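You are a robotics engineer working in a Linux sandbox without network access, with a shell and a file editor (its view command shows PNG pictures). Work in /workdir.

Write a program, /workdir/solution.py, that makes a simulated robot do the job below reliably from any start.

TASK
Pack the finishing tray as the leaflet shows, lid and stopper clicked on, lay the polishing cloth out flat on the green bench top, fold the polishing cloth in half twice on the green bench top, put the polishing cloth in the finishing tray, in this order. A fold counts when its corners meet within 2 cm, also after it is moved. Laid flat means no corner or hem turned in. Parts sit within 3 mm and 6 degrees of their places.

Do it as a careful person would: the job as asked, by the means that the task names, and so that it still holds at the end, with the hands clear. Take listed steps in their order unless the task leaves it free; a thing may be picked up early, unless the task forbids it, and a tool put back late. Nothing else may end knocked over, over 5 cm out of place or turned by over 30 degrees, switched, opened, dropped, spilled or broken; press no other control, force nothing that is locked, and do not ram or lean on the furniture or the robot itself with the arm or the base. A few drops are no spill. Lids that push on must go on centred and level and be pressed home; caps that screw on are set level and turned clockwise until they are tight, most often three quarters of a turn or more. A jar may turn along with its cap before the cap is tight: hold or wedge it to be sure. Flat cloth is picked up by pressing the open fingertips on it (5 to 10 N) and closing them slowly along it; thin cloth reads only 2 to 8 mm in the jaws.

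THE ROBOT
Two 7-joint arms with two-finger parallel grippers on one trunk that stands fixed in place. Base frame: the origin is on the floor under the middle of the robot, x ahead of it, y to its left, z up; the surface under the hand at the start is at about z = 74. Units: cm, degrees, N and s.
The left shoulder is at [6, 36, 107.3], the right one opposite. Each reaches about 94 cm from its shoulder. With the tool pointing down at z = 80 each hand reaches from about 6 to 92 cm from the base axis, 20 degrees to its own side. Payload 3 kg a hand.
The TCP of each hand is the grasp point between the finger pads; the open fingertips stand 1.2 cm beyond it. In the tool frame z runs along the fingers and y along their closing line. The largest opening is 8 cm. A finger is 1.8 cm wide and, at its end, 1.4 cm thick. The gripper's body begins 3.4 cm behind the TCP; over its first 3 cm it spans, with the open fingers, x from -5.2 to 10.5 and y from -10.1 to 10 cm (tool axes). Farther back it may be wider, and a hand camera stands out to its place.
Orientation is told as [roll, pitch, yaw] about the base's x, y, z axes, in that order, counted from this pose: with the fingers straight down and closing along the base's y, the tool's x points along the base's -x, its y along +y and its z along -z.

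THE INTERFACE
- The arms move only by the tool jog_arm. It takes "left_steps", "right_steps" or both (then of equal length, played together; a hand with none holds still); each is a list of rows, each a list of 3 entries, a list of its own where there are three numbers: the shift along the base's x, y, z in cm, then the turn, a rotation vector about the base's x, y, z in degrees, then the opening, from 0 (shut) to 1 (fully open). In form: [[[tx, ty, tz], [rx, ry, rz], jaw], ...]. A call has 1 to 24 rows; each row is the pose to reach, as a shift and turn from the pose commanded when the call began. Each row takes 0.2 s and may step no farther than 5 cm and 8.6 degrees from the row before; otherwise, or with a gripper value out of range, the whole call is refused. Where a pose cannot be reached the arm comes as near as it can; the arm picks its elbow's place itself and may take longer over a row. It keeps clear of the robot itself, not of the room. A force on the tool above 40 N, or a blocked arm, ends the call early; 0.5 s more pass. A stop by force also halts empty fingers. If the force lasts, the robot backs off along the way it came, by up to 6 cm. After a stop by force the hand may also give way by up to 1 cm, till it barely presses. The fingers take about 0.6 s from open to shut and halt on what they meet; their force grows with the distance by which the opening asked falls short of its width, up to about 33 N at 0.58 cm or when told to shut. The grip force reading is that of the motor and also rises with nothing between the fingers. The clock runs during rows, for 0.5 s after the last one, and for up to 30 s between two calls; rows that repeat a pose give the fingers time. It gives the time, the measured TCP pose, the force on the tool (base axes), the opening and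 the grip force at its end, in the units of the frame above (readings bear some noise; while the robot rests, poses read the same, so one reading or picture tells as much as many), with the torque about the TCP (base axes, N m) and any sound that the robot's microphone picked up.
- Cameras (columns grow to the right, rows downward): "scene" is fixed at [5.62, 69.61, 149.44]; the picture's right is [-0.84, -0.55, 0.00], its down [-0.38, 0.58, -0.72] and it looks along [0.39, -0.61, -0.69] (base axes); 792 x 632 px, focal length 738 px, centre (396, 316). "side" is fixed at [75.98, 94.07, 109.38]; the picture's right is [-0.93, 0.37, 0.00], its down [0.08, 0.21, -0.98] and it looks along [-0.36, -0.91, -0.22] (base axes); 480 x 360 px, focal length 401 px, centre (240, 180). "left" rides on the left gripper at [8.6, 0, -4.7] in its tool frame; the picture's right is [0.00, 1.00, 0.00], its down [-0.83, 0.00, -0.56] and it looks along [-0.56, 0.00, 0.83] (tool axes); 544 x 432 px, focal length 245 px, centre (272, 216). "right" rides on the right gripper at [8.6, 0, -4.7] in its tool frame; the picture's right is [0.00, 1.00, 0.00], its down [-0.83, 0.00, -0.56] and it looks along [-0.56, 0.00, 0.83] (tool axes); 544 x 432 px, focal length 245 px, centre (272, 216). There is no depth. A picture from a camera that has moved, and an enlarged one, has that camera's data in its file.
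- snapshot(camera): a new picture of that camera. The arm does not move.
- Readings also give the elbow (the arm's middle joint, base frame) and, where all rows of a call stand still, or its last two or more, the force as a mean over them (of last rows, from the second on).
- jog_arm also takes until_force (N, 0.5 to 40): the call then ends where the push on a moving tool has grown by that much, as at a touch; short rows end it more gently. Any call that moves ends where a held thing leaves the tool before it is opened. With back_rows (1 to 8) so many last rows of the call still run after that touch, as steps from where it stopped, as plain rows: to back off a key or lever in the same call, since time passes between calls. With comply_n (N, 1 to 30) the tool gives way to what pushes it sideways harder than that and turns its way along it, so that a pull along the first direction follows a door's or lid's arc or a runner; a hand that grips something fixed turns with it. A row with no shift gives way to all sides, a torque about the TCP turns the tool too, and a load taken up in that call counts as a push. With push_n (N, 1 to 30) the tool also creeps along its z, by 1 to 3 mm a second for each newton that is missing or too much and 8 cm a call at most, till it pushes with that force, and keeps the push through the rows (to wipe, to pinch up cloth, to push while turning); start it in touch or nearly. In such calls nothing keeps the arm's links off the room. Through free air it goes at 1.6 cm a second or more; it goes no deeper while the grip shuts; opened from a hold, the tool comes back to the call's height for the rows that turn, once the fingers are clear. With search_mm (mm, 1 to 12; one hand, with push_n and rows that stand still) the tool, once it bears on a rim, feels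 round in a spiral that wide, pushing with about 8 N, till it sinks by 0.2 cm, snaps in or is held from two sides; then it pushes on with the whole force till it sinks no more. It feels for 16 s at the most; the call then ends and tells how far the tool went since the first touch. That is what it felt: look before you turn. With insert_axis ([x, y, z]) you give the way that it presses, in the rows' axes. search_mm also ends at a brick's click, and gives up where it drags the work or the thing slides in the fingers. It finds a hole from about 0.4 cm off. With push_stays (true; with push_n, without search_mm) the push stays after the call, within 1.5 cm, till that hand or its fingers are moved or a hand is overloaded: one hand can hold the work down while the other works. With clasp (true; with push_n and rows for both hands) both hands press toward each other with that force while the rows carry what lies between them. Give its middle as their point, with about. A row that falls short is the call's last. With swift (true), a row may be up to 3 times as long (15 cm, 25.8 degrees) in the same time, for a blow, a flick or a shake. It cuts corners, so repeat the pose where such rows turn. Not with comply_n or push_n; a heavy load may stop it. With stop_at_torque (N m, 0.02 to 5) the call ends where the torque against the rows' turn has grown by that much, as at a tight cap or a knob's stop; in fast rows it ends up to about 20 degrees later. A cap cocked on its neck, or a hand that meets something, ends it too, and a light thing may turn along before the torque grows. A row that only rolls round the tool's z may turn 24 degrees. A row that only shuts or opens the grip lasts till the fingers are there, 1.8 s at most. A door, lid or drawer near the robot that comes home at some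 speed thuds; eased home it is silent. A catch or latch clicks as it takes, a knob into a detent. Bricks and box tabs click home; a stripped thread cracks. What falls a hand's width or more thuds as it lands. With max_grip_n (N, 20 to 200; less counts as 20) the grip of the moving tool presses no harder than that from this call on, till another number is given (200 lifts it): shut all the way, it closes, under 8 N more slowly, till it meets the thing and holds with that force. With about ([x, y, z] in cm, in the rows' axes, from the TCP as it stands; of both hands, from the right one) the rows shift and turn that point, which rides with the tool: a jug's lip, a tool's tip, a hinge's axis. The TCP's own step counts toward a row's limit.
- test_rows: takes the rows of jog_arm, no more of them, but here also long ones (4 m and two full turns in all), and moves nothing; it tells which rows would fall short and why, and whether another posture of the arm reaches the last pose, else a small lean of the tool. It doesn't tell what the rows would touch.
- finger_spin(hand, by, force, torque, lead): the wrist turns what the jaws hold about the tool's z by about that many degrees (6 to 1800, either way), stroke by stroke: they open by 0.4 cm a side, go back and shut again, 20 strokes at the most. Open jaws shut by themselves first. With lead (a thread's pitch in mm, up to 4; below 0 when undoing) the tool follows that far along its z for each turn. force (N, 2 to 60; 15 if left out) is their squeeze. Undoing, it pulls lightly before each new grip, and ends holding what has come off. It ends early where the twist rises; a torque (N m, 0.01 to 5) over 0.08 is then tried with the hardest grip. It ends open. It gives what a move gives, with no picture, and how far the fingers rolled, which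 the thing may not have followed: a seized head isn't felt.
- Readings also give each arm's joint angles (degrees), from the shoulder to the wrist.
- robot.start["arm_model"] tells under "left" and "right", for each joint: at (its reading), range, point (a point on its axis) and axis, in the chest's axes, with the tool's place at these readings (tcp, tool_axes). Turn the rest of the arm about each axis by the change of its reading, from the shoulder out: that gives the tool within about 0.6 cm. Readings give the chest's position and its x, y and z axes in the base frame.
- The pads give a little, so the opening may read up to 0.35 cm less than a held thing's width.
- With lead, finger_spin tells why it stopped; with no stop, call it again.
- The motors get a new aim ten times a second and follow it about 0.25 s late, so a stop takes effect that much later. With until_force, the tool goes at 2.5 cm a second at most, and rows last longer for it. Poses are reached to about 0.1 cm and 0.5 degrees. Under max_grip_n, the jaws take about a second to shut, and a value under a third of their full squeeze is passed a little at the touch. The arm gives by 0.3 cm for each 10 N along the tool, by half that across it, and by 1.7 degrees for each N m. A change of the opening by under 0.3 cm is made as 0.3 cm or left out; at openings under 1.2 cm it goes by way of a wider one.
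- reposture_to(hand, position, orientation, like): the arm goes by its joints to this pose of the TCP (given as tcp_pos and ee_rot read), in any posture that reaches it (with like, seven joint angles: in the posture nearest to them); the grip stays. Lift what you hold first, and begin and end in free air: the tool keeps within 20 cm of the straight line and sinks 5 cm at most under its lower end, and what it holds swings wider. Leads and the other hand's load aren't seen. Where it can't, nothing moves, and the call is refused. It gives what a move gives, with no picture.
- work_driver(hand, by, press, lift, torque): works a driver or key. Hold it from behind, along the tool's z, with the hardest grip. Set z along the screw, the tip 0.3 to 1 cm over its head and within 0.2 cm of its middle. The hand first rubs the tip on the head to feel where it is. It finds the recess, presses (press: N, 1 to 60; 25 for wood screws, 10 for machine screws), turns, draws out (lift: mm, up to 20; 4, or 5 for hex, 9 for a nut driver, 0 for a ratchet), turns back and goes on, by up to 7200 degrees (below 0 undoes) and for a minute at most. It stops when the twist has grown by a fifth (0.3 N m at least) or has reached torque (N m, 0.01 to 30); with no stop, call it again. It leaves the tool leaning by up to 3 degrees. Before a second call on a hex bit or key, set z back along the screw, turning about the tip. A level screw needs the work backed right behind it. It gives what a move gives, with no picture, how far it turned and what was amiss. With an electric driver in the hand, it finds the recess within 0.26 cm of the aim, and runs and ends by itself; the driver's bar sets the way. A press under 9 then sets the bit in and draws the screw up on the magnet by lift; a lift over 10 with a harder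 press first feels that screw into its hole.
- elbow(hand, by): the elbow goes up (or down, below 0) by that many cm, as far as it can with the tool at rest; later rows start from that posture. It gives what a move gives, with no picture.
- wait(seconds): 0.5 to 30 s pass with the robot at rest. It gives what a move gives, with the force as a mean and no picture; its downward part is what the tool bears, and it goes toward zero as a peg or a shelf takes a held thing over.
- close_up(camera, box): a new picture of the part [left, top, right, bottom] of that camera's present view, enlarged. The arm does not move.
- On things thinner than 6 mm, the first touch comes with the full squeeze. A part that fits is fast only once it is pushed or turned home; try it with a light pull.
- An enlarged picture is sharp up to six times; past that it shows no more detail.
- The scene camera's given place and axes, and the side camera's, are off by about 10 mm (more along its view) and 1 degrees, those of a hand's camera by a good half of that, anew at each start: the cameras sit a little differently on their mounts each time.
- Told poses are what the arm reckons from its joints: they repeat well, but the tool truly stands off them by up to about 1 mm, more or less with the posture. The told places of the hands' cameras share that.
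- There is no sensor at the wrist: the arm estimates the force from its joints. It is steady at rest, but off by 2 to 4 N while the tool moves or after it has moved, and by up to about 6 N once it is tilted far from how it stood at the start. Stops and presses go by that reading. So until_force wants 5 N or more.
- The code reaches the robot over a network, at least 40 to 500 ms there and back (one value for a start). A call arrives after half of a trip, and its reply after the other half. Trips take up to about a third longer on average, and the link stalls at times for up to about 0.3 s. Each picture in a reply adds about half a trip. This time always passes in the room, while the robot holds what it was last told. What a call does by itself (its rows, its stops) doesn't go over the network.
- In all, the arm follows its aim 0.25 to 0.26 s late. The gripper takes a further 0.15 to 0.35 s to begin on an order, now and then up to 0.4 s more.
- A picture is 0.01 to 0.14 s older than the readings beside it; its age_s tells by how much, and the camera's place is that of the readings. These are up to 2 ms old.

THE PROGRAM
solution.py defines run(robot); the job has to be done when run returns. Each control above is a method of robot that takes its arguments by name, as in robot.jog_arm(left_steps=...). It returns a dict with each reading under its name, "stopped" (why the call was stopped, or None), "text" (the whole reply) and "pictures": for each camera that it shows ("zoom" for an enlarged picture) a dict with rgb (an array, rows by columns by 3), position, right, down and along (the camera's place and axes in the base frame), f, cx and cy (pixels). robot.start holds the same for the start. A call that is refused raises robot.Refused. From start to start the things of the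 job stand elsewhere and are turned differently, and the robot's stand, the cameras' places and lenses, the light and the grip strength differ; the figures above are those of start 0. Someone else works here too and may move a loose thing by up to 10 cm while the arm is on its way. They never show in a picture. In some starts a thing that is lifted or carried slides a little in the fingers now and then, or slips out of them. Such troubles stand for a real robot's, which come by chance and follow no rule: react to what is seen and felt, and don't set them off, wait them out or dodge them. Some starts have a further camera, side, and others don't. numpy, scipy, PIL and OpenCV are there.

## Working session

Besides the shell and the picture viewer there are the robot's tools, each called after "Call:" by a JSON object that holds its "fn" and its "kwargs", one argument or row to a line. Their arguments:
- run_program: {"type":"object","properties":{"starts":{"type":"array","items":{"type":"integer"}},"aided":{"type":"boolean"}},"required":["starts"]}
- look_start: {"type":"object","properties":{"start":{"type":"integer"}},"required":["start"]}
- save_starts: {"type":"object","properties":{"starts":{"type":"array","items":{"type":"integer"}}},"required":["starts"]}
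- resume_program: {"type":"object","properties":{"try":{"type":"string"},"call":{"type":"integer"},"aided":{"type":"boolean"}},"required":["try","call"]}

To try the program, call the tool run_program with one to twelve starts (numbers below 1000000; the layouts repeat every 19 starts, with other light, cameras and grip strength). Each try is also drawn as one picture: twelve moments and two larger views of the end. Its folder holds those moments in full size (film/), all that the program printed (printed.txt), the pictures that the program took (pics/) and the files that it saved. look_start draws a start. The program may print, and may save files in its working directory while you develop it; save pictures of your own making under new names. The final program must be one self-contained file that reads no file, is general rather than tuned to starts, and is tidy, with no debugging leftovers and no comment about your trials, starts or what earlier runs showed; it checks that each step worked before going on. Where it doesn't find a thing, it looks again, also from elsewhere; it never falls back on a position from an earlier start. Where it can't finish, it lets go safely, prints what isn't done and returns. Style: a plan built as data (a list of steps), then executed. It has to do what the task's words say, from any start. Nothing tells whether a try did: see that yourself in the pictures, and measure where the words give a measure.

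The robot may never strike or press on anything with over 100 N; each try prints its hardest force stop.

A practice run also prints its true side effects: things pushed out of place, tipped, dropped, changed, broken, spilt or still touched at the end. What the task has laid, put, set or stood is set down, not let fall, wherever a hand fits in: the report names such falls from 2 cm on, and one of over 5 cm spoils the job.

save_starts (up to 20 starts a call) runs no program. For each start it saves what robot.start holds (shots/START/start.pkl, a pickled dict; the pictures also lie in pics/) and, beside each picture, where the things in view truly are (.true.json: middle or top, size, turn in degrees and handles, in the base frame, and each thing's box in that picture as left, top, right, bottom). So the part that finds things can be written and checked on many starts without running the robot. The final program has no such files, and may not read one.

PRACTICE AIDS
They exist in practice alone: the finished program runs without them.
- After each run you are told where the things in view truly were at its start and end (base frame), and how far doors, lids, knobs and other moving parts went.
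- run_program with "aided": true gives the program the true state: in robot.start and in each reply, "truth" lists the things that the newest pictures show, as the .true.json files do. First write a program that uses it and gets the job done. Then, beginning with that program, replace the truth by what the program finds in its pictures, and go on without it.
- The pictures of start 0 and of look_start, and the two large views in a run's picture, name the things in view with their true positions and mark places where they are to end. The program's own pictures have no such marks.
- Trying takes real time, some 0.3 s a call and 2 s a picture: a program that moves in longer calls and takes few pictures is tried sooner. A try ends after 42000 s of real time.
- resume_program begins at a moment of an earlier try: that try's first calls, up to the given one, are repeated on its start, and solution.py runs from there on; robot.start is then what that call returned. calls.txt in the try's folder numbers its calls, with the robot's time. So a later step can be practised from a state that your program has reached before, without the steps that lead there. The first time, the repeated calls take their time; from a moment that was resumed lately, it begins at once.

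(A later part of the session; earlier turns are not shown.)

```bash
cd /workdir && cat src/e_bench.py src/f_pack.py
```

```text
# ---------------------------------------------------------------- the workplace

LEAFLET_RISE = np.array([13.4, 0.0, 26.5])
HEAP_HEIGHT = 7.5


def clearance(points, position, axes, opening):
    """The gap between the hand, with its fingers this far apart, and the points."""
    local = (points - position) @ axes
    local[:, 1] = np.abs(local[:, 1])
    half = opening / 2
    boxes = (((-1.0, half, -1.0), (1.0, half + 1.5, TIP)), ((-1.1, half, -3.4), (1.1, half + 2.7, -1.0)),
             ((-3.6, 0, -11.0), (3.6, 10.3, -3.4)), ((-5.4, 0, -10.0), (10.8, 3.0, -3.4)),
             ((-6.5, 0, -28.0), (6.5, 6.5, -9.0)))
    return min(np.linalg.norm(np.maximum(0, np.maximum(low - local, local - high)), axis=1).min()
               for low, high in map(np.array, boxes))


def hand_points(position, axes):
    """Points on the hand and wrist, for the other hand to keep clear of."""
    body = [[x, y, z] for x in (-3.6, 3.6) for y in np.linspace(-10.3, 10.3, 7) for z in (-3.4, -7, -11)]
    camera = [[x, y, z] for x in (-5.4, 7, 10.8) for y in (-3, 3) for z in (-3.4, -10)]
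    wrist = [ring(6.5, z)[::6] for z in (-12, -20, -28)]
    return position + np.vstack([body, camera, *wrist]) @ axes.T


def body_points(part, place):
    """Points on the part's surface, to keep clear of."""
    if part.round:
        layers = [ring(1.2 if part is BOTTLE and z > 6.5 else part.radius, z)[::2]
                  for z in np.arange(part.height, 0, -0.7)]
    else:
        layers = [[[x, y, z] for x in np.linspace(-2, 2, 5) for y in np.linspace(-2.8, 2.8, 7)]
                  for z in np.arange(part.height, 0, -0.9)]
    return place.foot + np.concatenate(layers) @ turn(UP, place.yaw).T


def eye_pose(point, yaw, pitch):
    """The tool pose that puts the hand's camera at this point."""
    axes = tool(yaw, pitch)
    return np.asarray(point, float) - axes @ CAMERA_IN_TOOL, axes


class Workplace:
    """What is known of the bench and the things on it, and moves that keep clear of them."""

    def __init__(self, rig):
        self.rig = rig
        self.grid = Grid((10, -80), (105, 68), 0.25)
        self.bench = self.leaflet = self.tray = None
        self.places = {}
        self.heap = np.zeros((0, 3))

    def fixtures(self):
        """Points on the leaflet, the wall behind the bench and the tray's rim."""
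        across = np.linspace(at(self.leaflet[0], BENCH_Z), at(self.leaflet[1], BENCH_Z), 30)
        leaflet = across + np.linspace(0, 1, 22)[:, None, None] * LEAFLET_RISE
        wall = [[self.bench[1][0], y, z] for y in np.arange(-60, 70, 3.0) for z in np.arange(75, 135, 3.0)]
        rim = [self.tray.point((x, y), TRAY_HEIGHT) for x in np.linspace(-15, 15, 31)
               for y in np.linspace(-11.5, 11.5, 24) if x > 6.9 or x < -14 or abs(y) > 10.6]
        return np.vstack([leaflet.reshape(-1, 3), wall, rim])

    def obstacles(self, but=()):
        parts = [body_points(p, self.places[p.name]) for p in PARTS if p.name in self.places and p not in but]
        return np.vstack([self.fixtures(), self.heap, *parts])

    def open_bench(self, xy, margin=0.0):
        """Whether these points are on the green top, off the tray and not under the leaflet."""
        xy = np.asarray(xy, float)[..., :2]
        inside = np.all((xy > self.bench[0] + margin) & (xy < self.bench[1] - margin), -1)
        local = (xy - self.tray.foot[:2]) @ turn(UP, self.tray.yaw)[:2, :2]
        on_tray = np.all(np.abs(local) < np.array(TRAY_SIZE) / 2 + margin, -1)
        face = np.interp(xy[..., 1], self.leaflet[:, 1], self.leaflet[:, 0])
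        behind = ((xy[..., 0] > face - margin) & (xy[..., 1] > self.leaflet[0, 1] - margin)
                  & (xy[..., 1] < self.leaflet[1, 1] + margin))
        return inside & ~on_tray & ~behind

    def travel(self, hand, position, axes, jaw=None, height=None, **options):
        """Go up, across and down, at a height that clears the leaflet."""
        rig = self.rig
        start, first = rig.pos(hand), rig.axes(hand)
        ends = yaw_of(hand, first), yaw_of(hand, axes)
        midway = turn(UP, (ends[1] - ends[0]) / 2) @ first
        height = max(start[2], position[2]) if height is None else height
        fixtures = self.fixtures()
        poses = [(start + share * (position - start), turn(UP, share * (ends[1] - ends[0])) @ first)
                 for share in np.linspace(0.1, 0.9, 9)]
        while height < 112 and min(clearance(fixtures, at(p, height), a, FULL_OPEN) for p, a in poses) < 1.0:
            height += 2.0
        path = [(at(start, height), None, None)] if abs(height - start[2]) > 0.3 else []
        if abs(ends[1] - ends[0]) > 120:
            path.append((at((start + position) / 2, height), midway, jaw))
        path.append((at(position, height), axes, jaw))
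        if abs(height - position[2]) > 0.01:
            path.append((position, axes, jaw))
        if "left the tool" in (rig.follow({hand: path}, **options)["stopped"] or ""):
            raise Slipped(f"the {hand} hand lost its load")
        if np.linalg.norm(rig.pos(hand) - position) > 1.5:
            self.recover(hand, position, axes)

    def recover(self, hand, position, axes):
        """Reach a pose in free air by way of the joints after the straight way fell short."""
        rig = self.rig
        rig.move(hand, at(rig.pos(hand), max(rig.pos(hand)[2], 100.0)))
        above = at(position, max(position[2], 100.0))
        orientation = Rotation.from_matrix(axes @ TOOL_DOWN).as_euler("xyz", degrees=True)
        try:
            rig.call("reposture_to", hand=hand, position=above.tolist(), orientation=orientation.tolist())
        except rig.robot.Refused as refusal:
            raise Trouble(f"the {hand} hand cannot reach {np.round(position)}") from refusal
        rig.move(hand, position, axes)
        if np.linalg.norm(rig.pos(hand) - position) > 1.5:
            raise Trouble(f"the {hand} hand cannot reach {np.round(position)}")

    def park(self, hand):
        """Put the hand up and out of the other one's way."""
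        rest = np.array([38.0, 58.0 * SIDE[hand], 116.0])
        if np.linalg.norm(self.rig.pos(hand) - rest) > 2:
            self.travel(hand, rest, tool(), height=max(self.rig.pos(hand)[2], 102.0))

    def overview(self):
        """Pictures of the whole bench from both hands."""
        rig, views = self.rig, []
        rig.follow({h: [(at(rig.pos(h), max(rig.pos(h)[2], 104.0)), None, None)] for h in HANDS})
        for x, pitch in ((52.0, -5.0), (46.0, 28.0)):
            rig.follow({h: [(np.array([x, 27.0 * SIDE[h], 112.0]), tool(0, pitch), 1.0)] for h in HANDS})
            views += [rig.look(h) for h in HANDS]
        return views

    def map_fixtures(self, views):
        self.bench = find_bench(views, self.grid)
        self.leaflet = find_leaflet(views, self.grid, self.bench)
        self.tray = find_tray(views, self.grid)
        if self.leaflet is None or self.tray is None:
            raise Trouble("the tray or the leaflet is not in sight")

    def map_things(self, views, parts):
        """Note where these parts and the cloth lie on the open bench."""
        allowed = self.open_bench(self.grid.points(BENCH_Z), 0.5)
        yellow = (vote(views, self.grid, "yellow", BENCH_Z + 2) > 0.4) & allowed
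        cloth = largest(ndimage.binary_opening(yellow, np.ones((5, 5))))
        cells = self.grid.world(np.argwhere(cloth[::4, ::4]) * 4, BENCH_Z)
        depth = ndimage.distance_transform_edt(cloth)[::4, ::4][cloth[::4, ::4]] * self.grid.cell
        tops = np.minimum(3.5 + 1.5 * depth, HEAP_HEIGHT)
        self.heap = np.vstack([cells + np.outer(tops * share, UP) for share in (0.3, 0.65, 1.0)])
        allowed &= ~ndimage.binary_erosion(cloth, iterations=8)
        for part in parts:
            place = spot(part, views, self.grid, allowed)
            if place is None:
                self.places.pop(part.name, None)
            else:
                self.places[part.name] = place

    def calibrate(self):
        """Find each hand camera's true seat from views of the bench's speckle."""
        rig = self.rig
        x = float(np.clip(self.leaflet[:, 0].min() - 20, 40, 50))
        low = self.tray.foot[1] + 16
        centres = {"left": np.array([x, low + 44]), "right": np.array([x, low])}
        views = {h: [] for h in HANDS}
        for shift, z, yaw, pitch in (((2, 0), 104, 0, 25), ((2, -8), 87, 0, 0), ((2, 8), 87, 0, 0),
                                     ((0, 6), 89, -75, 10), ((2, 0), 88, 0, 30), ((0, -6), 89, 75, 10)):
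            rig.follow({h: [(at(centres[h] + shift, z), tool(yaw, pitch), 1.0)] for h in HANDS})
            for h in HANDS:
                views[h].append(rig.look(h))
        rig.follow({h: [(at(centres[h], 100), tool(), 1.0)] for h in HANDS})
        for h in HANDS:
            correction, misfit, _ = fit_mount(views[h], centres[h])
            if misfit > 0.1 or np.abs(correction).max() > 3.0:
                raise Trouble(f"the {h} camera's views of the bench do not agree")
            rig.correction[h] = correction

    def survey(self):
        rig = self.rig
        rig.gain = {}
        views = self.overview()
        rig.gain = {h: white_balance(views[k::2]) for k, h in enumerate(HANDS)}
        for view, hand in zip(views, HANDS * 2):
            view.rgb = np.clip(view.rgb * rig.gain[hand], 0, 255).astype(np.uint8)
        self.map_fixtures(views)
        self.calibrate()
        views = self.overview()
        self.map_fixtures(views)
        self.map_things(views, PARTS)


# ---------------------------------------------------------------- packing the tray

HOVER = 9.0
STAND_OFF = 4.0


class Packer:
    """Moves the kit's parts from the bench into the tray."""

    def __init__(self, site):
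        self.site, self.rig = site, site.rig
        self.packed = []
        self.held = None

    def loose(self):
        return [part for part in PARTS if part not in self.packed]

    def close_look(self, hand, point, radius):
        """An enlarged picture of what lies round this point."""
        axes = self.rig.axes(hand)
        local = (point - self.rig.pos(hand)) @ axes - CAMERA_IN_TOOL
        lens = self.rig.robot_lens[hand]
        depth = local @ CAMERA_AXES[:, 2]
        middle = lens["centre"] + lens["f"] * (local @ CAMERA_AXES[:, :2]) / depth
        half = np.minimum(lens["f"] * radius / depth * np.array([1.26, 1.0]), lens["centre"])
        middle = np.clip(middle, half, 2 * lens["centre"] - half)
        return self.rig.zoom(hand, [*(middle - half), *(middle + half)])

    def hover_pose(self, top, axes):
        """A pose from which the camera sees this point well, clear of the fingers and what they hold."""
        return at(top[:2] - STAND_OFF * unit(axes[:2, 0]), max(top[2] + HOVER, 85.5)), axes

    def grasps(self, hand, part, place, obstacles):
        """Possible grasps as (cost, position, axes), best first."""
        ahead = bearing(place.foot - SHOULDER[hand])
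        yaws = ahead + np.arange(-170, 171, 10) if part.round else place.yaw + np.array([0, 180])
        found = []
        for pitch in (0, 15, -15, 30, -30) if hand == "left" else (0,):
            for yaw in yaws:
                axes = tool(yaw, pitch)
                position = place.foot + UP * (part.grip_height + np.sin(np.radians(abs(pitch))))
                hover = self.hover_pose(place.foot + UP * part.height, axes)
                if not (reachable(hand, position, axes) and reachable(hand, *hover)):
                    continue
                gap = min(clearance(obstacles, position, axes, part.grip_width + 2.0),
                          clearance(obstacles, *hover, FULL_OPEN))
                if gap > 0.2:
                    cost = abs(wrap(yaw - 0.7 * ahead)) / 60 + abs(pitch) / 10 + 3 * max(0, 2.0 - gap)
                    found.append((cost, position, axes))
        return sorted(found, key=lambda grasp: grasp[0])

    def measure(self, hand, part, guess):
        """The part's exact place from the hand's present pose, or None if it is not near the guess."""
        view = self.close_look(hand, guess.foot + UP * part.height / 2, part.radius + 4.5)
        grid = Grid(guess.foot[:2] - 8, guess.foot[:2] + 8, 0.15)
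        near = np.linalg.norm(grid.points(0)[..., :2] - guess.foot[:2], axis=-1) < 2.5
        rough = spot(part, [view], grid, near, guess.foot[2])
        if rough is None:
            return None
        place = refine(view, part.outlines, rough, 0.9, 0.0 if part.round else 90.0)
        return place if place.score > 0.16 else None

    def find(self, part):
        """Look over the whole bench again."""
        self.site.map_things(self.site.overview(), self.loose())
        if part.name not in self.site.places:
            raise Trouble(f"the {part.name} is not in sight")

    def choose_hand(self, part):
        place, obstacles = self.site.places[part.name], self.site.obstacles([part])
        right, left = (self.grasps(h, part, place, obstacles) for h in ("right", "left"))
        if right and (not left or right[0][0] < left[0][0] + 3):
            return "right"
        if left:
            return "left"
        raise Trouble(f"no hand fits round the {part.name}")

    def pick(self, hand, part):
        """Take the part from where it was last seen; False if it was not there or was missed."""
        rig, site = self.rig, self.site
        site.park(OTHER[hand])
        opening = min(1.0, (part.grip_width + 2.0) / FULL_OPEN)
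        for _ in range(3):
            guess = site.places[part.name]
            options = self.grasps(hand, part, guess, site.obstacles([part]))
            if not options:
                return False
            axes = options[0][2]
            site.travel(hand, *self.hover_pose(guess.foot + UP * part.height, axes), jaw=opening)
            place = self.measure(hand, part, guess)
            if place is None:
                return False
            site.places[part.name] = place
            if part.round or abs(wrap(place.yaw - guess.yaw, 180)) < 10:
                break
        if not part.round:
            axes = turn(UP, wrap(place.yaw - yaw_of(hand, axes), 180)) @ axes
        position = place.foot + UP * (part.grip_height + np.linalg.norm(axes[:2, 2]))
        above = place.foot + UP * (part.height + TIP + 1.5)
        rig.follow({hand: [(at(position, rig.pos(hand)[2]), axes, None), (above, None, None)]}, step=3.0)
        if self.measure_drift(hand, part, place):
            rig.move(hand, above + UP * HOVER)
            return False
        if rig.move(hand, position, axes, step=0.5, until_force=9.0)["stopped"]:
            rig.move(hand, above + UP * HOVER)
            return False
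        rig.follow({hand: [(None, None, (part.grip_width + 0.3) / FULL_OPEN), (None, None, 0.0)]})
        if abs(rig.width(hand) - part.grip_width + 0.1) > 0.45:
            rig.move(hand, jaw=opening)
            rig.move(hand, above + UP * HOVER)
            return False
        axes = rig.axes(hand)
        offset = (place.foot - rig.pos(hand)) @ axes
        offset[1] = 0.0
        self.held = (offset, axes.T @ turn(UP, yaw_of(hand, axes)))
        del site.places[part.name]
        self.close_look(hand, rig.pos(hand), 5.0)
        return True

    def measure_drift(self, hand, part, place):
        """Whether the part has left its place since it was measured."""
        view = self.close_look(hand, place.foot + UP * part.height / 2, part.radius + 3.0)
        again = refine(view, part.outlines, place, 0.7)
        return again.score < 0.13 or np.linalg.norm(again.foot - place.foot) > 0.45

    def tool_pose(self, foot, yaw):
        """The tool pose that stands the held part here."""
        axes = turn(UP, yaw) @ self.held[1].T
        return foot - axes @ self.held[0], axes

    def carry(self, hand, part, position, axes):
        """Carry the held part there, no higher than the things on the way need."""
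        rig, site = self.rig, self.site
        start, points = rig.pos(hand), site.obstacles()
        way = position[:2] - start[:2]
        share = np.clip((points[:, :2] - start[:2]) @ way / max(way @ way, 1e-6), 0, 1)
        aside = np.linalg.norm(points[:, :2] - start[:2] - share[:, None] * way, axis=1)
        low = points[:, 2] < BENCH_Z + 11
        hang = -(rig.axes(hand) @ self.held[0])[2]
        height = max(points[low & (aside < part.radius + 4.0), 2].max(initial=BENCH_Z + 1) + 1.5 + hang,
                     points[low & (aside < 12.5), 2].max(initial=BENCH_Z) - 1.5)
        site.travel(hand, position, axes, height=height, step=3.0)
        if abs(rig.width(hand) - part.grip_width + 0.1) > 0.6:
            raise Slipped(f"the {part.name} left the fingers")

    def touch_down(self, hand, position, axes, force=6.0):
        """Lower the hand gently to this pose or to the first touch; how far above the pose it ended."""
        self.rig.move(hand, position - UP * 0.3, axes, step=0.3, until_force=force)
        return self.rig.pos(hand)[2] - position[2]

    def let_go(self, hand, part, rise=HOVER):
        rig = self.rig
        rig.move(hand, jaw=(part.grip_width + 1.4) / FULL_OPEN)
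        rig.move(hand, rig.pos(hand) + UP * rise, step=2.0)
        self.held = None

    def relay(self, part):
        """With the left hand, set the held part down on a free spot within the right hand's reach."""
        site = self.site
        points = site.obstacles()
        wish = np.array([min(site.leaflet[:, 0].min() - 17, 48.0), max(site.tray.foot[1] + 30, -4.0)])
        spots = [wish + (dx, dy) for dx in np.arange(-10, 11, 2.0) for dy in np.arange(-10, 21, 2.0)]
        spots = [xy for xy in spots if site.open_bench(xy, 6.0)]
        room = np.array([np.linalg.norm(points[:, :2] - xy, axis=1).min() for xy in spots])
        xy = spots[np.argmin(np.linalg.norm(spots - wish, axis=1) + 6 * np.maximum(0, 12.5 - room))]
        yaw = -20.0 if part.round or twist("left", self.rig.pos("left"), self.rig.axes("left")) > -110 else -160.0
        position, axes = self.tool_pose(at(xy, BENCH_Z), yaw)
        self.carry("left", part, position + UP * 1.5, axes)
        self.touch_down("left", position, axes)
        self.let_go("left", part)
        site.places[part.name] = Place(at(xy, BENCH_Z), yaw)

    def fetch(self, part):
        """Get the part into the right hand."""
        for _ in range(7):
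            if part.name not in self.site.places:
                self.find(part)
            hand = self.choose_hand(part)
            if not self.pick(hand, part):
                self.find(part)
            elif hand == "left":
                self.relay(part)
            else:
                return
        raise Trouble(f"the {part.name} could not be picked up")

    def measure_tray(self):
        tray = refine(self.rig.look("right"), TRAY_OUTLINES[1:], self.site.tray, 0.8, 1.0)
        if tray.score < 0.12:
            raise Trouble("the tray is not where it was")
        self.site.tray = tray

    def seat(self, part):
        """Stand the part in its pocket."""
        rig, site = self.rig, self.site
        self.fetch(part)
        yaw = site.tray.yaw + (0.0 if part.round else 90.0)
        rim = site.tray.point(POCKETS[part.name], TRAY_HEIGHT)
        self.carry("right", part, *self.hover_pose(rim, self.tool_pose(rim, yaw)[1]))
        self.measure_tray()
        self.close_look("right", rig.pos("right"), 5.0)
        yaw = site.tray.yaw + (0.0 if part.round else 90.0)
        foot = site.tray.point(POCKETS[part.name], POCKET_FLOOR)
        position, axes = self.tool_pose(foot, yaw)
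        self.line_up(position + UP * (TRAY_HEIGHT - POCKET_FLOOR + 0.6), axes)
        if self.touch_down("right", position, axes) > 0.6:
            self.feel_in(12.0)
        short = rig.pos("right")[2] - position[2]
        self.let_go("right", part)
        site.places[part.name] = Place(foot, yaw)
        self.packed.append(part)
        log(part.name, "short", round(short, 2))

    def line_up(self, position, axes):
        rig = self.rig
        rig.follow({"right": [(at(position, rig.pos("right")[2]), axes, None), (position, None, None)]}, step=2.0)
        for _ in range(2):
            if np.linalg.norm((rig.pos("right") - position)[:2]) > 0.04:
                rig.move("right", position, axes)

    def feel_in(self, force):
        still = [[[0, 0, 0], [0, 0, 0], self.rig.jaw["right"]]] * 4
        return self.rig.call("jog_arm", right_steps=still, push_n=force, search_mm=5, insert_axis=[0, 0, -1])

    def cap(self, part, base, rise):
        """Click the part on to the base that stands in the tray; its foot ends this far up the base."""
        rig, site = self.rig, self.site
        self.fetch(part)
        guess = site.places[base.name]
        top = guess.foot + UP * base.height
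        self.carry("right", part, *self.hover_pose(top, self.tool_pose(top, site.tray.yaw)[1]))
        place = refine(self.close_look("right", top, base.radius + 2.5), base.outlines, guess, 0.5)
        self.close_look("right", rig.pos("right"), 5.0)
        log(base.name, place, guess)
        foot = place.foot + UP * rise
        position, axes = self.tool_pose(foot, site.tray.yaw)
        self.line_up(position + UP * (base.height - rise + 0.6), axes)
        self.touch_down("right", position, axes)
        self.feel_in(28.0)
        log(part.name, "short", round(rig.pos("right")[2] - position[2], 2))
        self.let_go("right", part, 4.0)
        site.places[part.name] = Place(foot)
        self.packed.append(part)
```

```bash
cd /workdir && cat src/g_sheet.py src/h_cloth.py src/i_fold.py
```

```text
# ---------------------------------------------------------------- the cloth's outline

CLOTH_SIDE = 33.3
SPACING = 0.25


class Outline:
    """The cloth's edge on the bench, anticlockwise from above, from several views."""

    def __init__(self, views, site, z=BENCH_Z + 0.1):
        self.grid = grid = Grid(site.bench[0] - 3, site.bench[1], 0.125)
        points = grid.points(z)
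        seen = np.array([v.sample(clear_of_fingers(v).astype(np.float32), points) > 0.99 for v in views])
        hits = np.array([v.sample(colours(v)["yellow"].astype(np.float32), points) > 0.5 for v in views]) & seen
        common = (hits == seen).all(0) & seen.any(0)
        common = ndimage.binary_opening(common, np.ones((3, 3)))
        labels, _ = ndimage.label(common)
        sizes = np.bincount(labels[site.open_bench(points) & common], minlength=1)
        if sizes.max() * grid.cell ** 2 < 60:
            raise Trouble("the cloth is not in sight")
        self.mask = ndimage.binary_fill_holes(labels == sizes.argmax())
        self.area = self.mask.sum() * grid.cell ** 2
        self.centre = grid.world(np.argwhere(self.mask).mean(0))
        loop = max(cv2.findContours(self.mask.astype(np.uint8), cv2.RETR_EXTERNAL, cv2.CHAIN_APPROX_NONE)[0], key=len)
        loop = ndimage.gaussian_filter1d(grid.world(loop[:, 0, ::-1]), 1.5, 0, mode="wrap")
        loop = loop if cv2.contourArea(loop.astype(np.float32), True) > 0 else loop[::-1]
        loop = np.vstack([loop, loop[:1]])
        run = np.r_[0, np.cumsum(np.linalg.norm(np.diff(loop, axis=0), axis=1))]
        self.edge = np.column_stack([np.interp(np.arange(0, run[-1], SPACING), run, loop[:, k]) for k in (0, 1)])
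        blur = ndimage.distance_transform_edt(ndimage.binary_closing(hits.any(0))) * grid.cell
        self.raised = ndimage.map_coordinates(blur, grid.cells(self.edge).T, order=1)

    def ahead(self, cm):
        return np.roll(self.edge, -int(round(cm / SPACING)), 0)

    def angles(self, near=0.75, far=3.5):
        """The inner angle at each point of the edge, in degrees."""
        onward, back = self.ahead(far) - self.ahead(near), self.ahead(-far) - self.ahead(-near)
        return (bearing(back.T) - bearing(onward.T)) % 360

    def tips(self, widest=150.0):
        """Indices of the edge's convex points."""
        sharp = self.angles(0.0, 2.0)
        return np.flatnonzero((sharp == ndimage.minimum_filter1d(sharp, 21, mode="wrap")) & (sharp < widest))

    def inward(self, index):
        return unit(unit(self.ahead(3.0)[index] - self.edge[index]) + unit(self.ahead(-3.0)[index] - self.edge[index]))

    def hem_spot(self, index, toward, along, inside):
        """A point this far from a corner along its hem that leads toward another point, and the inward way."""
        sides = [unit(self.ahead(6.0 * way)[index] - self.ahead(0.75 * way)[index]) for way in (1, -1)]
        way = 1 if (sides[0] - sides[1]) @ (toward - self.edge[index]) > 0 else -1
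        inward = way * across(sides[(1 - way) // 2])
        return self.ahead((along - 0.2) * way)[index] + inside * inward, inward

    def run(self, index, way):
        """How far the edge goes on straight from this point, forward (1) or backward (-1)."""
        points = np.roll(self.edge, -index, 0)[::way][:int(1.1 * CLOTH_SIDE / SPACING)] - self.edge[index]
        for last in range(len(points) - 1, 0, -1):
            if np.abs(points[:last] @ across(unit(points[last]))).max() < 0.45 + 0.025 * last * SPACING:
                return last * SPACING
        return 0.0

    def corners(self):
        """Points that look like the cloth's own corners, as {index: likeness from 0 to 1}."""
        angles = self.angles()
        raised = ndimage.uniform_filter1d(self.raised, 29, mode="wrap")
        return {i: np.exp(-0.5 * ((angles[i] - 88) / 17) ** 2) / (1 + (raised[i] / 0.9) ** 4)
                for i in self.tips(125.0)}

    def quad(self):
        """The four points of the edge that enclose the most: near right, far right, far left, near left."""
        picks = [int(np.argmax(self.edge @ heading(a))) for a in (225, 315, 45, 135)]
        for k in list(range(4)) * 3:
            before, after = self.edge[picks[k - 1]], self.edge[picks[(k + 1) % 4]]
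            picks[k] = int(np.argmax(self.edge @ across(before - after)))
        first = int(np.argmax((self.edge[picks] - self.centre) @ heading(225)))
        return self.edge[np.roll(picks, -first)]

    def rim(self, start, way):
        """Where the edge crosses the ray from this point inside."""
        offsets = self.edge - start
        return self.edge[np.argmin(np.abs(offsets @ across(way)) + 100 * (offsets @ way < 0))]


# ---------------------------------------------------------------- handling the cloth

PINCH_OPENING = 4.6
PRESS = 0.38
CREASE_OPENING, CREASE_INSIDE, DRAG = 8.0, 1.3, 27.0
HEM_ALONG, HEM_INSIDE = 3.5, 1.3


def tip_height(axes):
    """How far the TCP stands above the fingers' lowest edge."""
    return TIP * abs(axes[2, 2]) + 0.9 * abs(axes[2, 0])


class ClothHands:
    """Looking at the cloth, pinching it up and laying it down."""

    def __init__(self, site):
        self.site, self.rig = site, site.rig
        self.front, self.back = site.bench[0][0], site.leaflet[:, 0].min()
        self.middle = np.array([(self.front + self.back) / 2, max(0.0, site.tray.foot[1] + 38)])
        self.where = site.heap[:, :2].mean(0) if len(site.heap) else self.middle

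    def lift_hands(self, z=100.0):
        self.rig.follow({h: [(at(self.rig.pos(h), max(self.rig.pos(h)[2], z)), None, None)] for h in HANDS})

    def look(self, tag=""):
        rig, views = self.rig, []
        self.lift_hands()
        x, y = min(self.where[0], 56.0), float(np.clip(self.where[1], -8, 14))
        for back, z, pitch in ((0, 119, 21), (18, 117, -2)):
            poses = {h: eye_pose([max(x - back, 22), y + 18 * SIDE[h], z], 0, pitch) for h in HANDS}
            midway = {h: tool(yaw_of(h, rig.axes(h)) / 2) for h in HANDS}
            rig.follow({h: [((rig.pos(h) + poses[h][0]) / 2, midway[h], 1.0), (*poses[h], 1.0)] for h in HANDS})
            views += [rig.look(h) for h in HANDS]
        outline = Outline(views, self.site)
        self.where = outline.centre
        note(rig, views, outline, tag)
        return outline

    def pinches(self, hand, xy, inward, swivel=70, opening=PINCH_OPENING):
        """Poses for a pinch here as (cost, position, axes), best first; the ridge runs along inward."""
        obstacles, found = self.site.obstacles(), []
        for off in (0, 20, -20, 45, -45, 70, -70, 180, 160, -160, 135, -135):
            for pitch in (0, 15, 30, -15, -30):
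                axes = tool(bearing(inward) + off, pitch)
                position = at(xy, BENCH_Z + 0.1 + tip_height(axes))
                if (abs(wrap(off, 180)) <= swivel and pitch > -20 and reachable(hand, position, axes)
                        and clearance(obstacles, position, axes, opening) > 0.8):
                    cost = abs(wrap(off, 180)) / 30 + abs(pitch) / 15 + abs(twist(hand, position, axes) + 10) / 120
                    found.append((cost, position, axes))
        return sorted(found, key=lambda pinch: pinch[0])

    def pinch_pair(self, first, second, opening=PINCH_OPENING):
        """Poses for both hands at these two (point, inward) spots, or None."""
        best = (np.inf, None)
        for left, right in ((first, second), (second, first)):
            if unit(left[0] - right[0])[1] < -0.2:
                continue
            for a in self.pinches("left", *left, opening=opening)[:16]:
                for b in self.pinches("right", *right, opening=opening)[:16]:
                    cost = a[0] + b[0] - unit(left[0] - right[0])[1]
                    if cost < best[0] and clearance(hand_points(*a[1:]), *b[1:], opening) > (3.0 if opening < 6 else -1 + 0 * cost):
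                        best = (cost, {"left": a[1:], "right": b[1:]})
        return best[1]

    def touch(self, poses, opening):
        """Set the fingertips down on the cloth; whether they got to their places."""
        rig, jaw, legs = self.rig, opening / FULL_OPEN, {}
        if hasattr(rig, 'last_o'): mark(rig, [p for p, _ in poses.values()]); log("poses", [(h, np.round(p, 1), round(yaw_of(h, a)), np.round(a[:, 2], 2)) for h, (p, a) in poses.items()])
        for h, (position, axes) in poses.items():
            wide = at(position[:2] + [-3, 6 * SIDE[h] * (len(poses) - 1)], 101.0)
            midway = tool((yaw_of(h, rig.axes(h)) + yaw_of(h, axes)) / 2)
            legs[h] = [((rig.pos(h) + wide) / 2, midway, jaw), (wide, axes, jaw), (at(position, 85.0), axes, jaw)]
        rig.follow(legs)
        rig.raise_elbows()
        rig.follow({h: [(position + UP * 1.2, axes, None)] for h, (position, axes) in poses.items()}, step=2.0)
        for h, (position, axes) in poses.items():
            if np.linalg.norm((rig.pos(h) - position)[:2]) > 1.0:
                return False
            rig.move(h, position - UP * 0.5, axes, step=0.25, until_force=6.0)
        return True

    def pinch(self, poses, opening=PINCH_OPENING):
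        """Press the open fingertips on the cloth and close them along it; whether every hand holds it."""
        rig, jaw = self.rig, opening / FULL_OPEN
        if not self.touch(poses, opening):
            return False
        closing = [jaw] * 3 + list(np.interp(np.arange(1, 13), [0, 4, 12], [jaw, jaw - 0.17, 0])) + [0.0] * 2
        rig.follow({h: [(at(position, rig.pos(h)[2] - PRESS), axes, j) for j in closing]
                    for h, (position, axes) in poses.items()})
        rig.follow({h: [(rig.pos(h) + UP * 3, None, None)] for h in poses}, step=1.5)
        return all(self.holds(h) for h in poses)

    def holds(self, hand):
        return 0.08 < self.rig.width(hand) < 1.5

    def release(self, hands=HANDS, opening=PINCH_OPENING):
        rig, jaw = self.rig, opening / FULL_OPEN
        rig.follow({h: [(None, None, jaw / 2), (None, None, jaw), (None, None, jaw), (None, None, jaw),
                        (rig.pos(h) + UP * 8, None, None)] for h in hands}, step=2.0)

    def trail(self, outline):
        """Lift the cloth by a tip and draw it far along the bench, so that its lowest corner trails."""
        rig, site = self.rig, self.site
        angles = outline.angles()
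        for index in sorted(outline.tips(170.0), key=lambda i: angles[i]):
            inward = outline.inward(index)
            options = self.pinches("left", outline.edge[index] + 2.5 * inward, inward)
            if options:
                break
        else:
            raise Trouble("no edge of the cloth is within reach")
        site.park("right")
        if not self.pinch({"left": options[0][1:]}):
            return self.release(["left"])
        x = float(np.clip(self.back - 17, 39, 52))
        start, end = np.array([x, site.tray.foot[1] + 15, 118.0]), np.array([x, site.bench[1][1] - 4, 76.5])
        axes = tool(-90, -35)
        while stretch("left", start, axes) > FARTHEST - 2:
            start[1] += 1.0
        here = rig.pos("left")
        rig.follow({"left": [(at((here + [x, here[1], 0]) / 2, 100), None, None),
                             (np.array([x, min(here[1], 20), 118]), tool((yaw_of("left", rig.axes("left")) - 90) / 2), None),
                             (start, axes, None)]}, step=3.0)
        corners(rig, "hang")
        rig.follow({"left": [(start + [0, 14, -6], None, None), (end + [0, -8, 2], tool(-90), None), (end, None, None)]}, step=3.0)
        self.release(["left"])
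        self.where = end[:2] - [0, 22]

    def pull_taut(self):
        """Move the hands apart until the cloth pulls; their distance, or None if it never did."""
        rig = self.rig
        while np.linalg.norm(rig.pos("left") - rig.pos("right")) < 1.45 * CLOTH_SIDE:
            apart = {h: [(rig.pos(h) + [0, 3.0 * SIDE[h], 0], None, None)] for h in HANDS}
            if rig.follow(apart, step=0.2, until_force=5.0)["stopped"] or not all(map(self.holds, HANDS)):
                break
        return np.linalg.norm(rig.pos("left") - rig.pos("right"))

    def hang(self):
        """Lift the cloth in both hands and pull it taut; the distance between the hands."""
        rig = self.rig
        held = {h: rig.pos(h) for h in HANDS}
        centre, span = (held["left"] + held["right"]) / 2, held["left"] - held["right"]
        spin, gap = wrap(90 - bearing(span)), np.linalg.norm(span)
        top = at(self.middle, 112.0)
        yaws = {h: SIDE[h] * np.clip(SIDE[h] * (yaw_of(h, rig.axes(h)) + spin), -185, 30) for h in HANDS}
        rig.follow({h: [(at((centre + top) / 2 + turn(UP, spin / 2) @ (held[h] - centre), 96),
                         turn(UP, spin / 2) @ rig.axes(h), None),
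                        (top + [0, SIDE[h] * gap / 2, 0], tool(yaws[h]), None)] for h in HANDS}, step=2.5)
        rig.raise_elbows()
        gap = self.pull_taut()
        log("gap", gap); corners(rig, "hang", "side")
        return gap - 0.9

    def lay(self, gap, profile):
        """Carry the hanging cloth along (x, height) points, leaning the hands as their reach needs."""
        rig, obstacles, paths = self.rig, self.site.obstacles(), {}
        for h in HANDS:
            upright, paths[h] = tool(yaw_of(h, rig.axes(h))), []
            for x, height in profile:
                position = np.array([x, self.middle[1] + SIDE[h] * gap / 2, BENCH_Z + TIP + height])
                leans = [turn((0, 1, 0), a) @ upright for a in (0, 10, -10, 20, -20, 30, 40)]
                axes = next((a for a in leans if stretch(h, position, a) > NEAREST + 1.5
                             and clearance(obstacles, position, a, PINCH_OPENING) > 0.8), upright)
                paths[h].append((position, axes, None))
        rig.follow({h: paths[h][:1] for h in HANDS}, step=2.0)
        rig.call("wait", seconds=1.5); corners(rig, "start", "side")
        rig.follow({h: paths[h][1:] for h in HANDS}, step=2.5)
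        corners(rig, "end", "side")
        self.where = self.middle

    def lay_toward(self, gap):
        start, end = self.back - 2, self.front + 5
        self.lay(gap, [(start, 34), (start - 8, 29), (start - 17, 20), (end + 2, 4), (end, 1)])
        self.release()

    def lay_away(self, gap):
        start, end = self.front - 5, self.back - 3.7
        self.lay(gap, [(start, 32), (start + 8, 24), (start + 18, 14), (start + 29, 3), (end - 3, 0.8), (end, 0.6)])
        self.smooth_off(HANDS)

    def smooth_off(self, hands):
        """Open the fingers along the bench, which draws the pinched ridge flat."""
        rig = self.rig
        for h in hands:
            rig.move(h, at(rig.pos(h), BENCH_Z - 0.4 + tip_height(rig.axes(h))), step=0.25, until_force=5.0)
        jaws = np.linspace(0, PINCH_OPENING / FULL_OPEN, 7)[1:]
        rig.follow({h: [(None, None, j) for j in (*jaws, jaws[-1])] + [(rig.pos(h) + UP * 8, None, None)] for h in hands}, step=1.5)

    def corner_pair(self, outline):
        """Pinch poses at two neighbouring corners, or None."""
        found, likeness = [], outline.corners()
        for i, a in likeness.items():
            for j, b in likeness.items():
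                gap = np.linalg.norm(outline.edge[i] - outline.edge[j])
                if i < j and min(a, b) > 0.45 and 0.85 < gap / CLOTH_SIDE < 1.05:
                    found.append((a * b - abs(gap / CLOTH_SIDE - 1) + (outline.edge[i] + outline.edge[j])[0] / 500, i, j))
        for _, i, j in sorted(found, reverse=True):
            spots = [(*outline.hem_spot(a, outline.edge[b], HEM_ALONG, HEM_INSIDE), 0) for a, b in ((i, j), (j, i))]
            poses = self.pinch_pair(*spots)
            if poses:
                return poses
        return None

    def corner_and_hem(self, outline):
        """Pinch poses at a corner and far along one of its hems, or None."""
        found = [(a * outline.run(i, way), i, way) for i, a in outline.corners().items() for way in (1, -1)
                 if a > 0.45 and outline.run(i, way) > 13]
        for _, i, way in sorted(found, reverse=True):
            j = (i + way * int((outline.run(i, way) - 2.5) / SPACING)) % len(outline.edge)
            inward = across(unit(outline.ahead(1.5)[j] - outline.ahead(-1.5)[j]))
            poses = self.pinch_pair((outline.edge[i] + 4.0 * outline.inward(i), outline.inward(i)),
                                    (outline.edge[j] + 1.6 * inward, inward))
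            if poses:
                return poses
        return None

    def spread(self, rounds=8):
        for _ in range(rounds):
            outline = self.look()
            if outline.area > 0.94 * CLOTH_SIDE ** 2:
                return outline
            pair = self.corner_pair(outline)
            poses = pair or self.corner_and_hem(outline)
            if poses is None:
                self.trail(outline)
            elif not self.pinch(poses):
                self.release()
            elif pair:
                self.lay_away(self.hang())
            else:
                self.lay_toward(self.hang())
        return self.look()


# ---------------------------------------------------------------- folding the cloth

class Folder(ClothHands):
    """Smooths the laid cloth, folds it along lifted creases and draws it into the tray."""

    def stretch(self, corners, goals):
        """Press a fingertip on each of two corners and draw them to their goals."""
        rig, middle = self.rig, np.mean(corners, 0)
        inward = unit(self.where - middle)
        spots = [(c + 1.3 * inward + 1.5 * unit(middle - c), inward, 20) for c in corners]
        poses = self.pinch_pair(*spots, opening=0.0)
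        if poses is None or not self.touch(poses, 0.0):
            return False
        paths = {}
        for h, (position, axes) in poses.items():
            k = int(np.argmin([np.linalg.norm(spot[0] - position[:2]) for spot in spots]))
            low = rig.pos(h)[2] - 0.12
            paths[h] = [(at(position, low), axes, None), (at(position[:2] + goals[k] - corners[k], low), None, None)]
        rig.follow(paths, step=0.4)
        rig.follow({h: [(rig.pos(h) + UP * 6, None, None)] for h in HANDS}, step=1.5)
        return True

    def leaned(self, hand, position, axes, line):
        """The axes, leaned about this line as far as the arm's reach needs."""
        leans = [turn(line, a) @ axes for a in (0, 10, -10, 20, -20, 30, -30, 40, -40)]
        return next((a for a in leans if stretch(hand, position, a) > NEAREST + 1.5), axes)

    def crease(self, outline, ends, way, landing, opening, pitch):
        """Pinch a ridge between the left and the right hand's end, lift it, and lay both halves down behind it."""
        rig, line, poses = self.rig, unit(ends[0] - ends[1]), {}
        for h in HANDS:
            axes = tool(bearing(-SIDE[h] * line), pitch)
            spot = outline.rim(np.mean(ends, 0), SIDE[h] * line) - CREASE_INSIDE * SIDE[h] * line
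            poses[h] = (at(spot, BENCH_Z + 0.1 + tip_height(axes)), axes)
        held = self.pinch(poses, opening); rel(rig, "held %s" % [rig.width(h) for h in poses])
        centre, spin = (poses["left"][0] + poses["right"][0]) / 2, turn(UP, wrap(bearing(way) + 90 - bearing(line), 180))
        hang = CLOTH_SIDE / 2 - opening / 2

        def path(profile, jaw=None):
            legs = {h: [at(landing - back * way, position[2] + height) + spin @ at(position - centre, 0)
                        for back, height in profile] for h, (position, _) in poses.items()}
            return {h: [(p, self.leaned(h, p, spin @ poses[h][1], at(across(way), 0)), jaw) for p in legs[h]] for h in HANDS}

        rig.follow({h: [(poses[h][0] + UP * (hang - 2), None, None)] + path([(DRAG, hang + 2)])[h] for h in HANDS}, step=2.0)
        rig.call("wait", seconds=1.0)
        rel(rig, "hang"); keep(rig, rig.zoom("side", [120, 110, 340, 285]), "hang") if "side" in rig.cams else None
        rig.follow(path([(DRAG - 2, hang + 0.5), (DRAG - 12, hang - 3.5), (DRAG - 18, hang / 2 - 1), (2, 1.2), (0, 0.6)]), step=1.6)
        rel(rig, "end")
        rig.follow(path([(-1.2, 0.6)] * 3, 2.6 / FULL_OPEN), step=0.4)
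        rig.follow(path([(-1.2, 9)]), step=1.5)
        self.where = landing - 7 * way

    def fold_once(self, outline, opening):
        corners, bay = outline.quad(), self.site.tray.point(CLOTH_BAY)
        self.crease(outline, [corners[[2, 3]].mean(0), corners[[0, 1]].mean(0)], np.array([1.0, 0.0]),
                    np.array([bay[0] + 6.5, self.middle[1]]), opening, 0.0)

    def fold_again(self, outline, opening):
        corners, bay = outline.quad(), self.site.tray.point(CLOTH_BAY)
        self.crease(outline, [corners[[1, 2]].mean(0), corners[[0, 3]].mean(0)], np.array([0.0, -1.0]),
                    np.array([bay[0], self.middle[1] - 12]), opening, -15.0)

    def stow(self, outline, inside=1.5, z=0.9, w=7.0):
        rig, site, way = self.rig, self.site, np.array([0.0, -1.0])
        site.park("left")
        bay = site.tray.point(CLOTH_BAY, BAY_FLOOR + TIP)
        grip = at(outline.rim(outline.centre, way) - inside * way, BENCH_Z + TIP + z)
        site.travel("right", grip + UP * 5, tool(), w / FULL_OPEN)
        rig.move("right", grip, step=1.0)
        rig.follow({"right": [(None, None, j) for j in list(np.linspace(w / 8, 0, 10)[1:]) + [0, 0]]})
        rel(rig, "shut %.2f" % rig.width("right")); keep(rig, rig.zoom("side", [120, 130, 300, 272]), "shut")
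        rig.follow({"right": [(grip + [0, -2, 1], None, None), (bay + [0, 16, 4.5], None, None), (bay + [0, 6, 4.0], None, None)]}, step=1.5)
        rel(rig, "rim", "right"); keep(rig, rig.zoom("side", [120, 130, 300, 272]), "rim")
        rig.follow({"right": [(bay + [0, -4, 2.5], None, None), (bay + [0, -6.5, 1.0], None, None)]}, step=1.5)
        self.release(["right"], opening=3.0)
        rig.move("right", bay + [3, 0, 20], tool(0, 20), 1.0)
        keep(rig, zoom_at(rig, "right", bay, 13), "in"); rel(rig, "in", "right")
```

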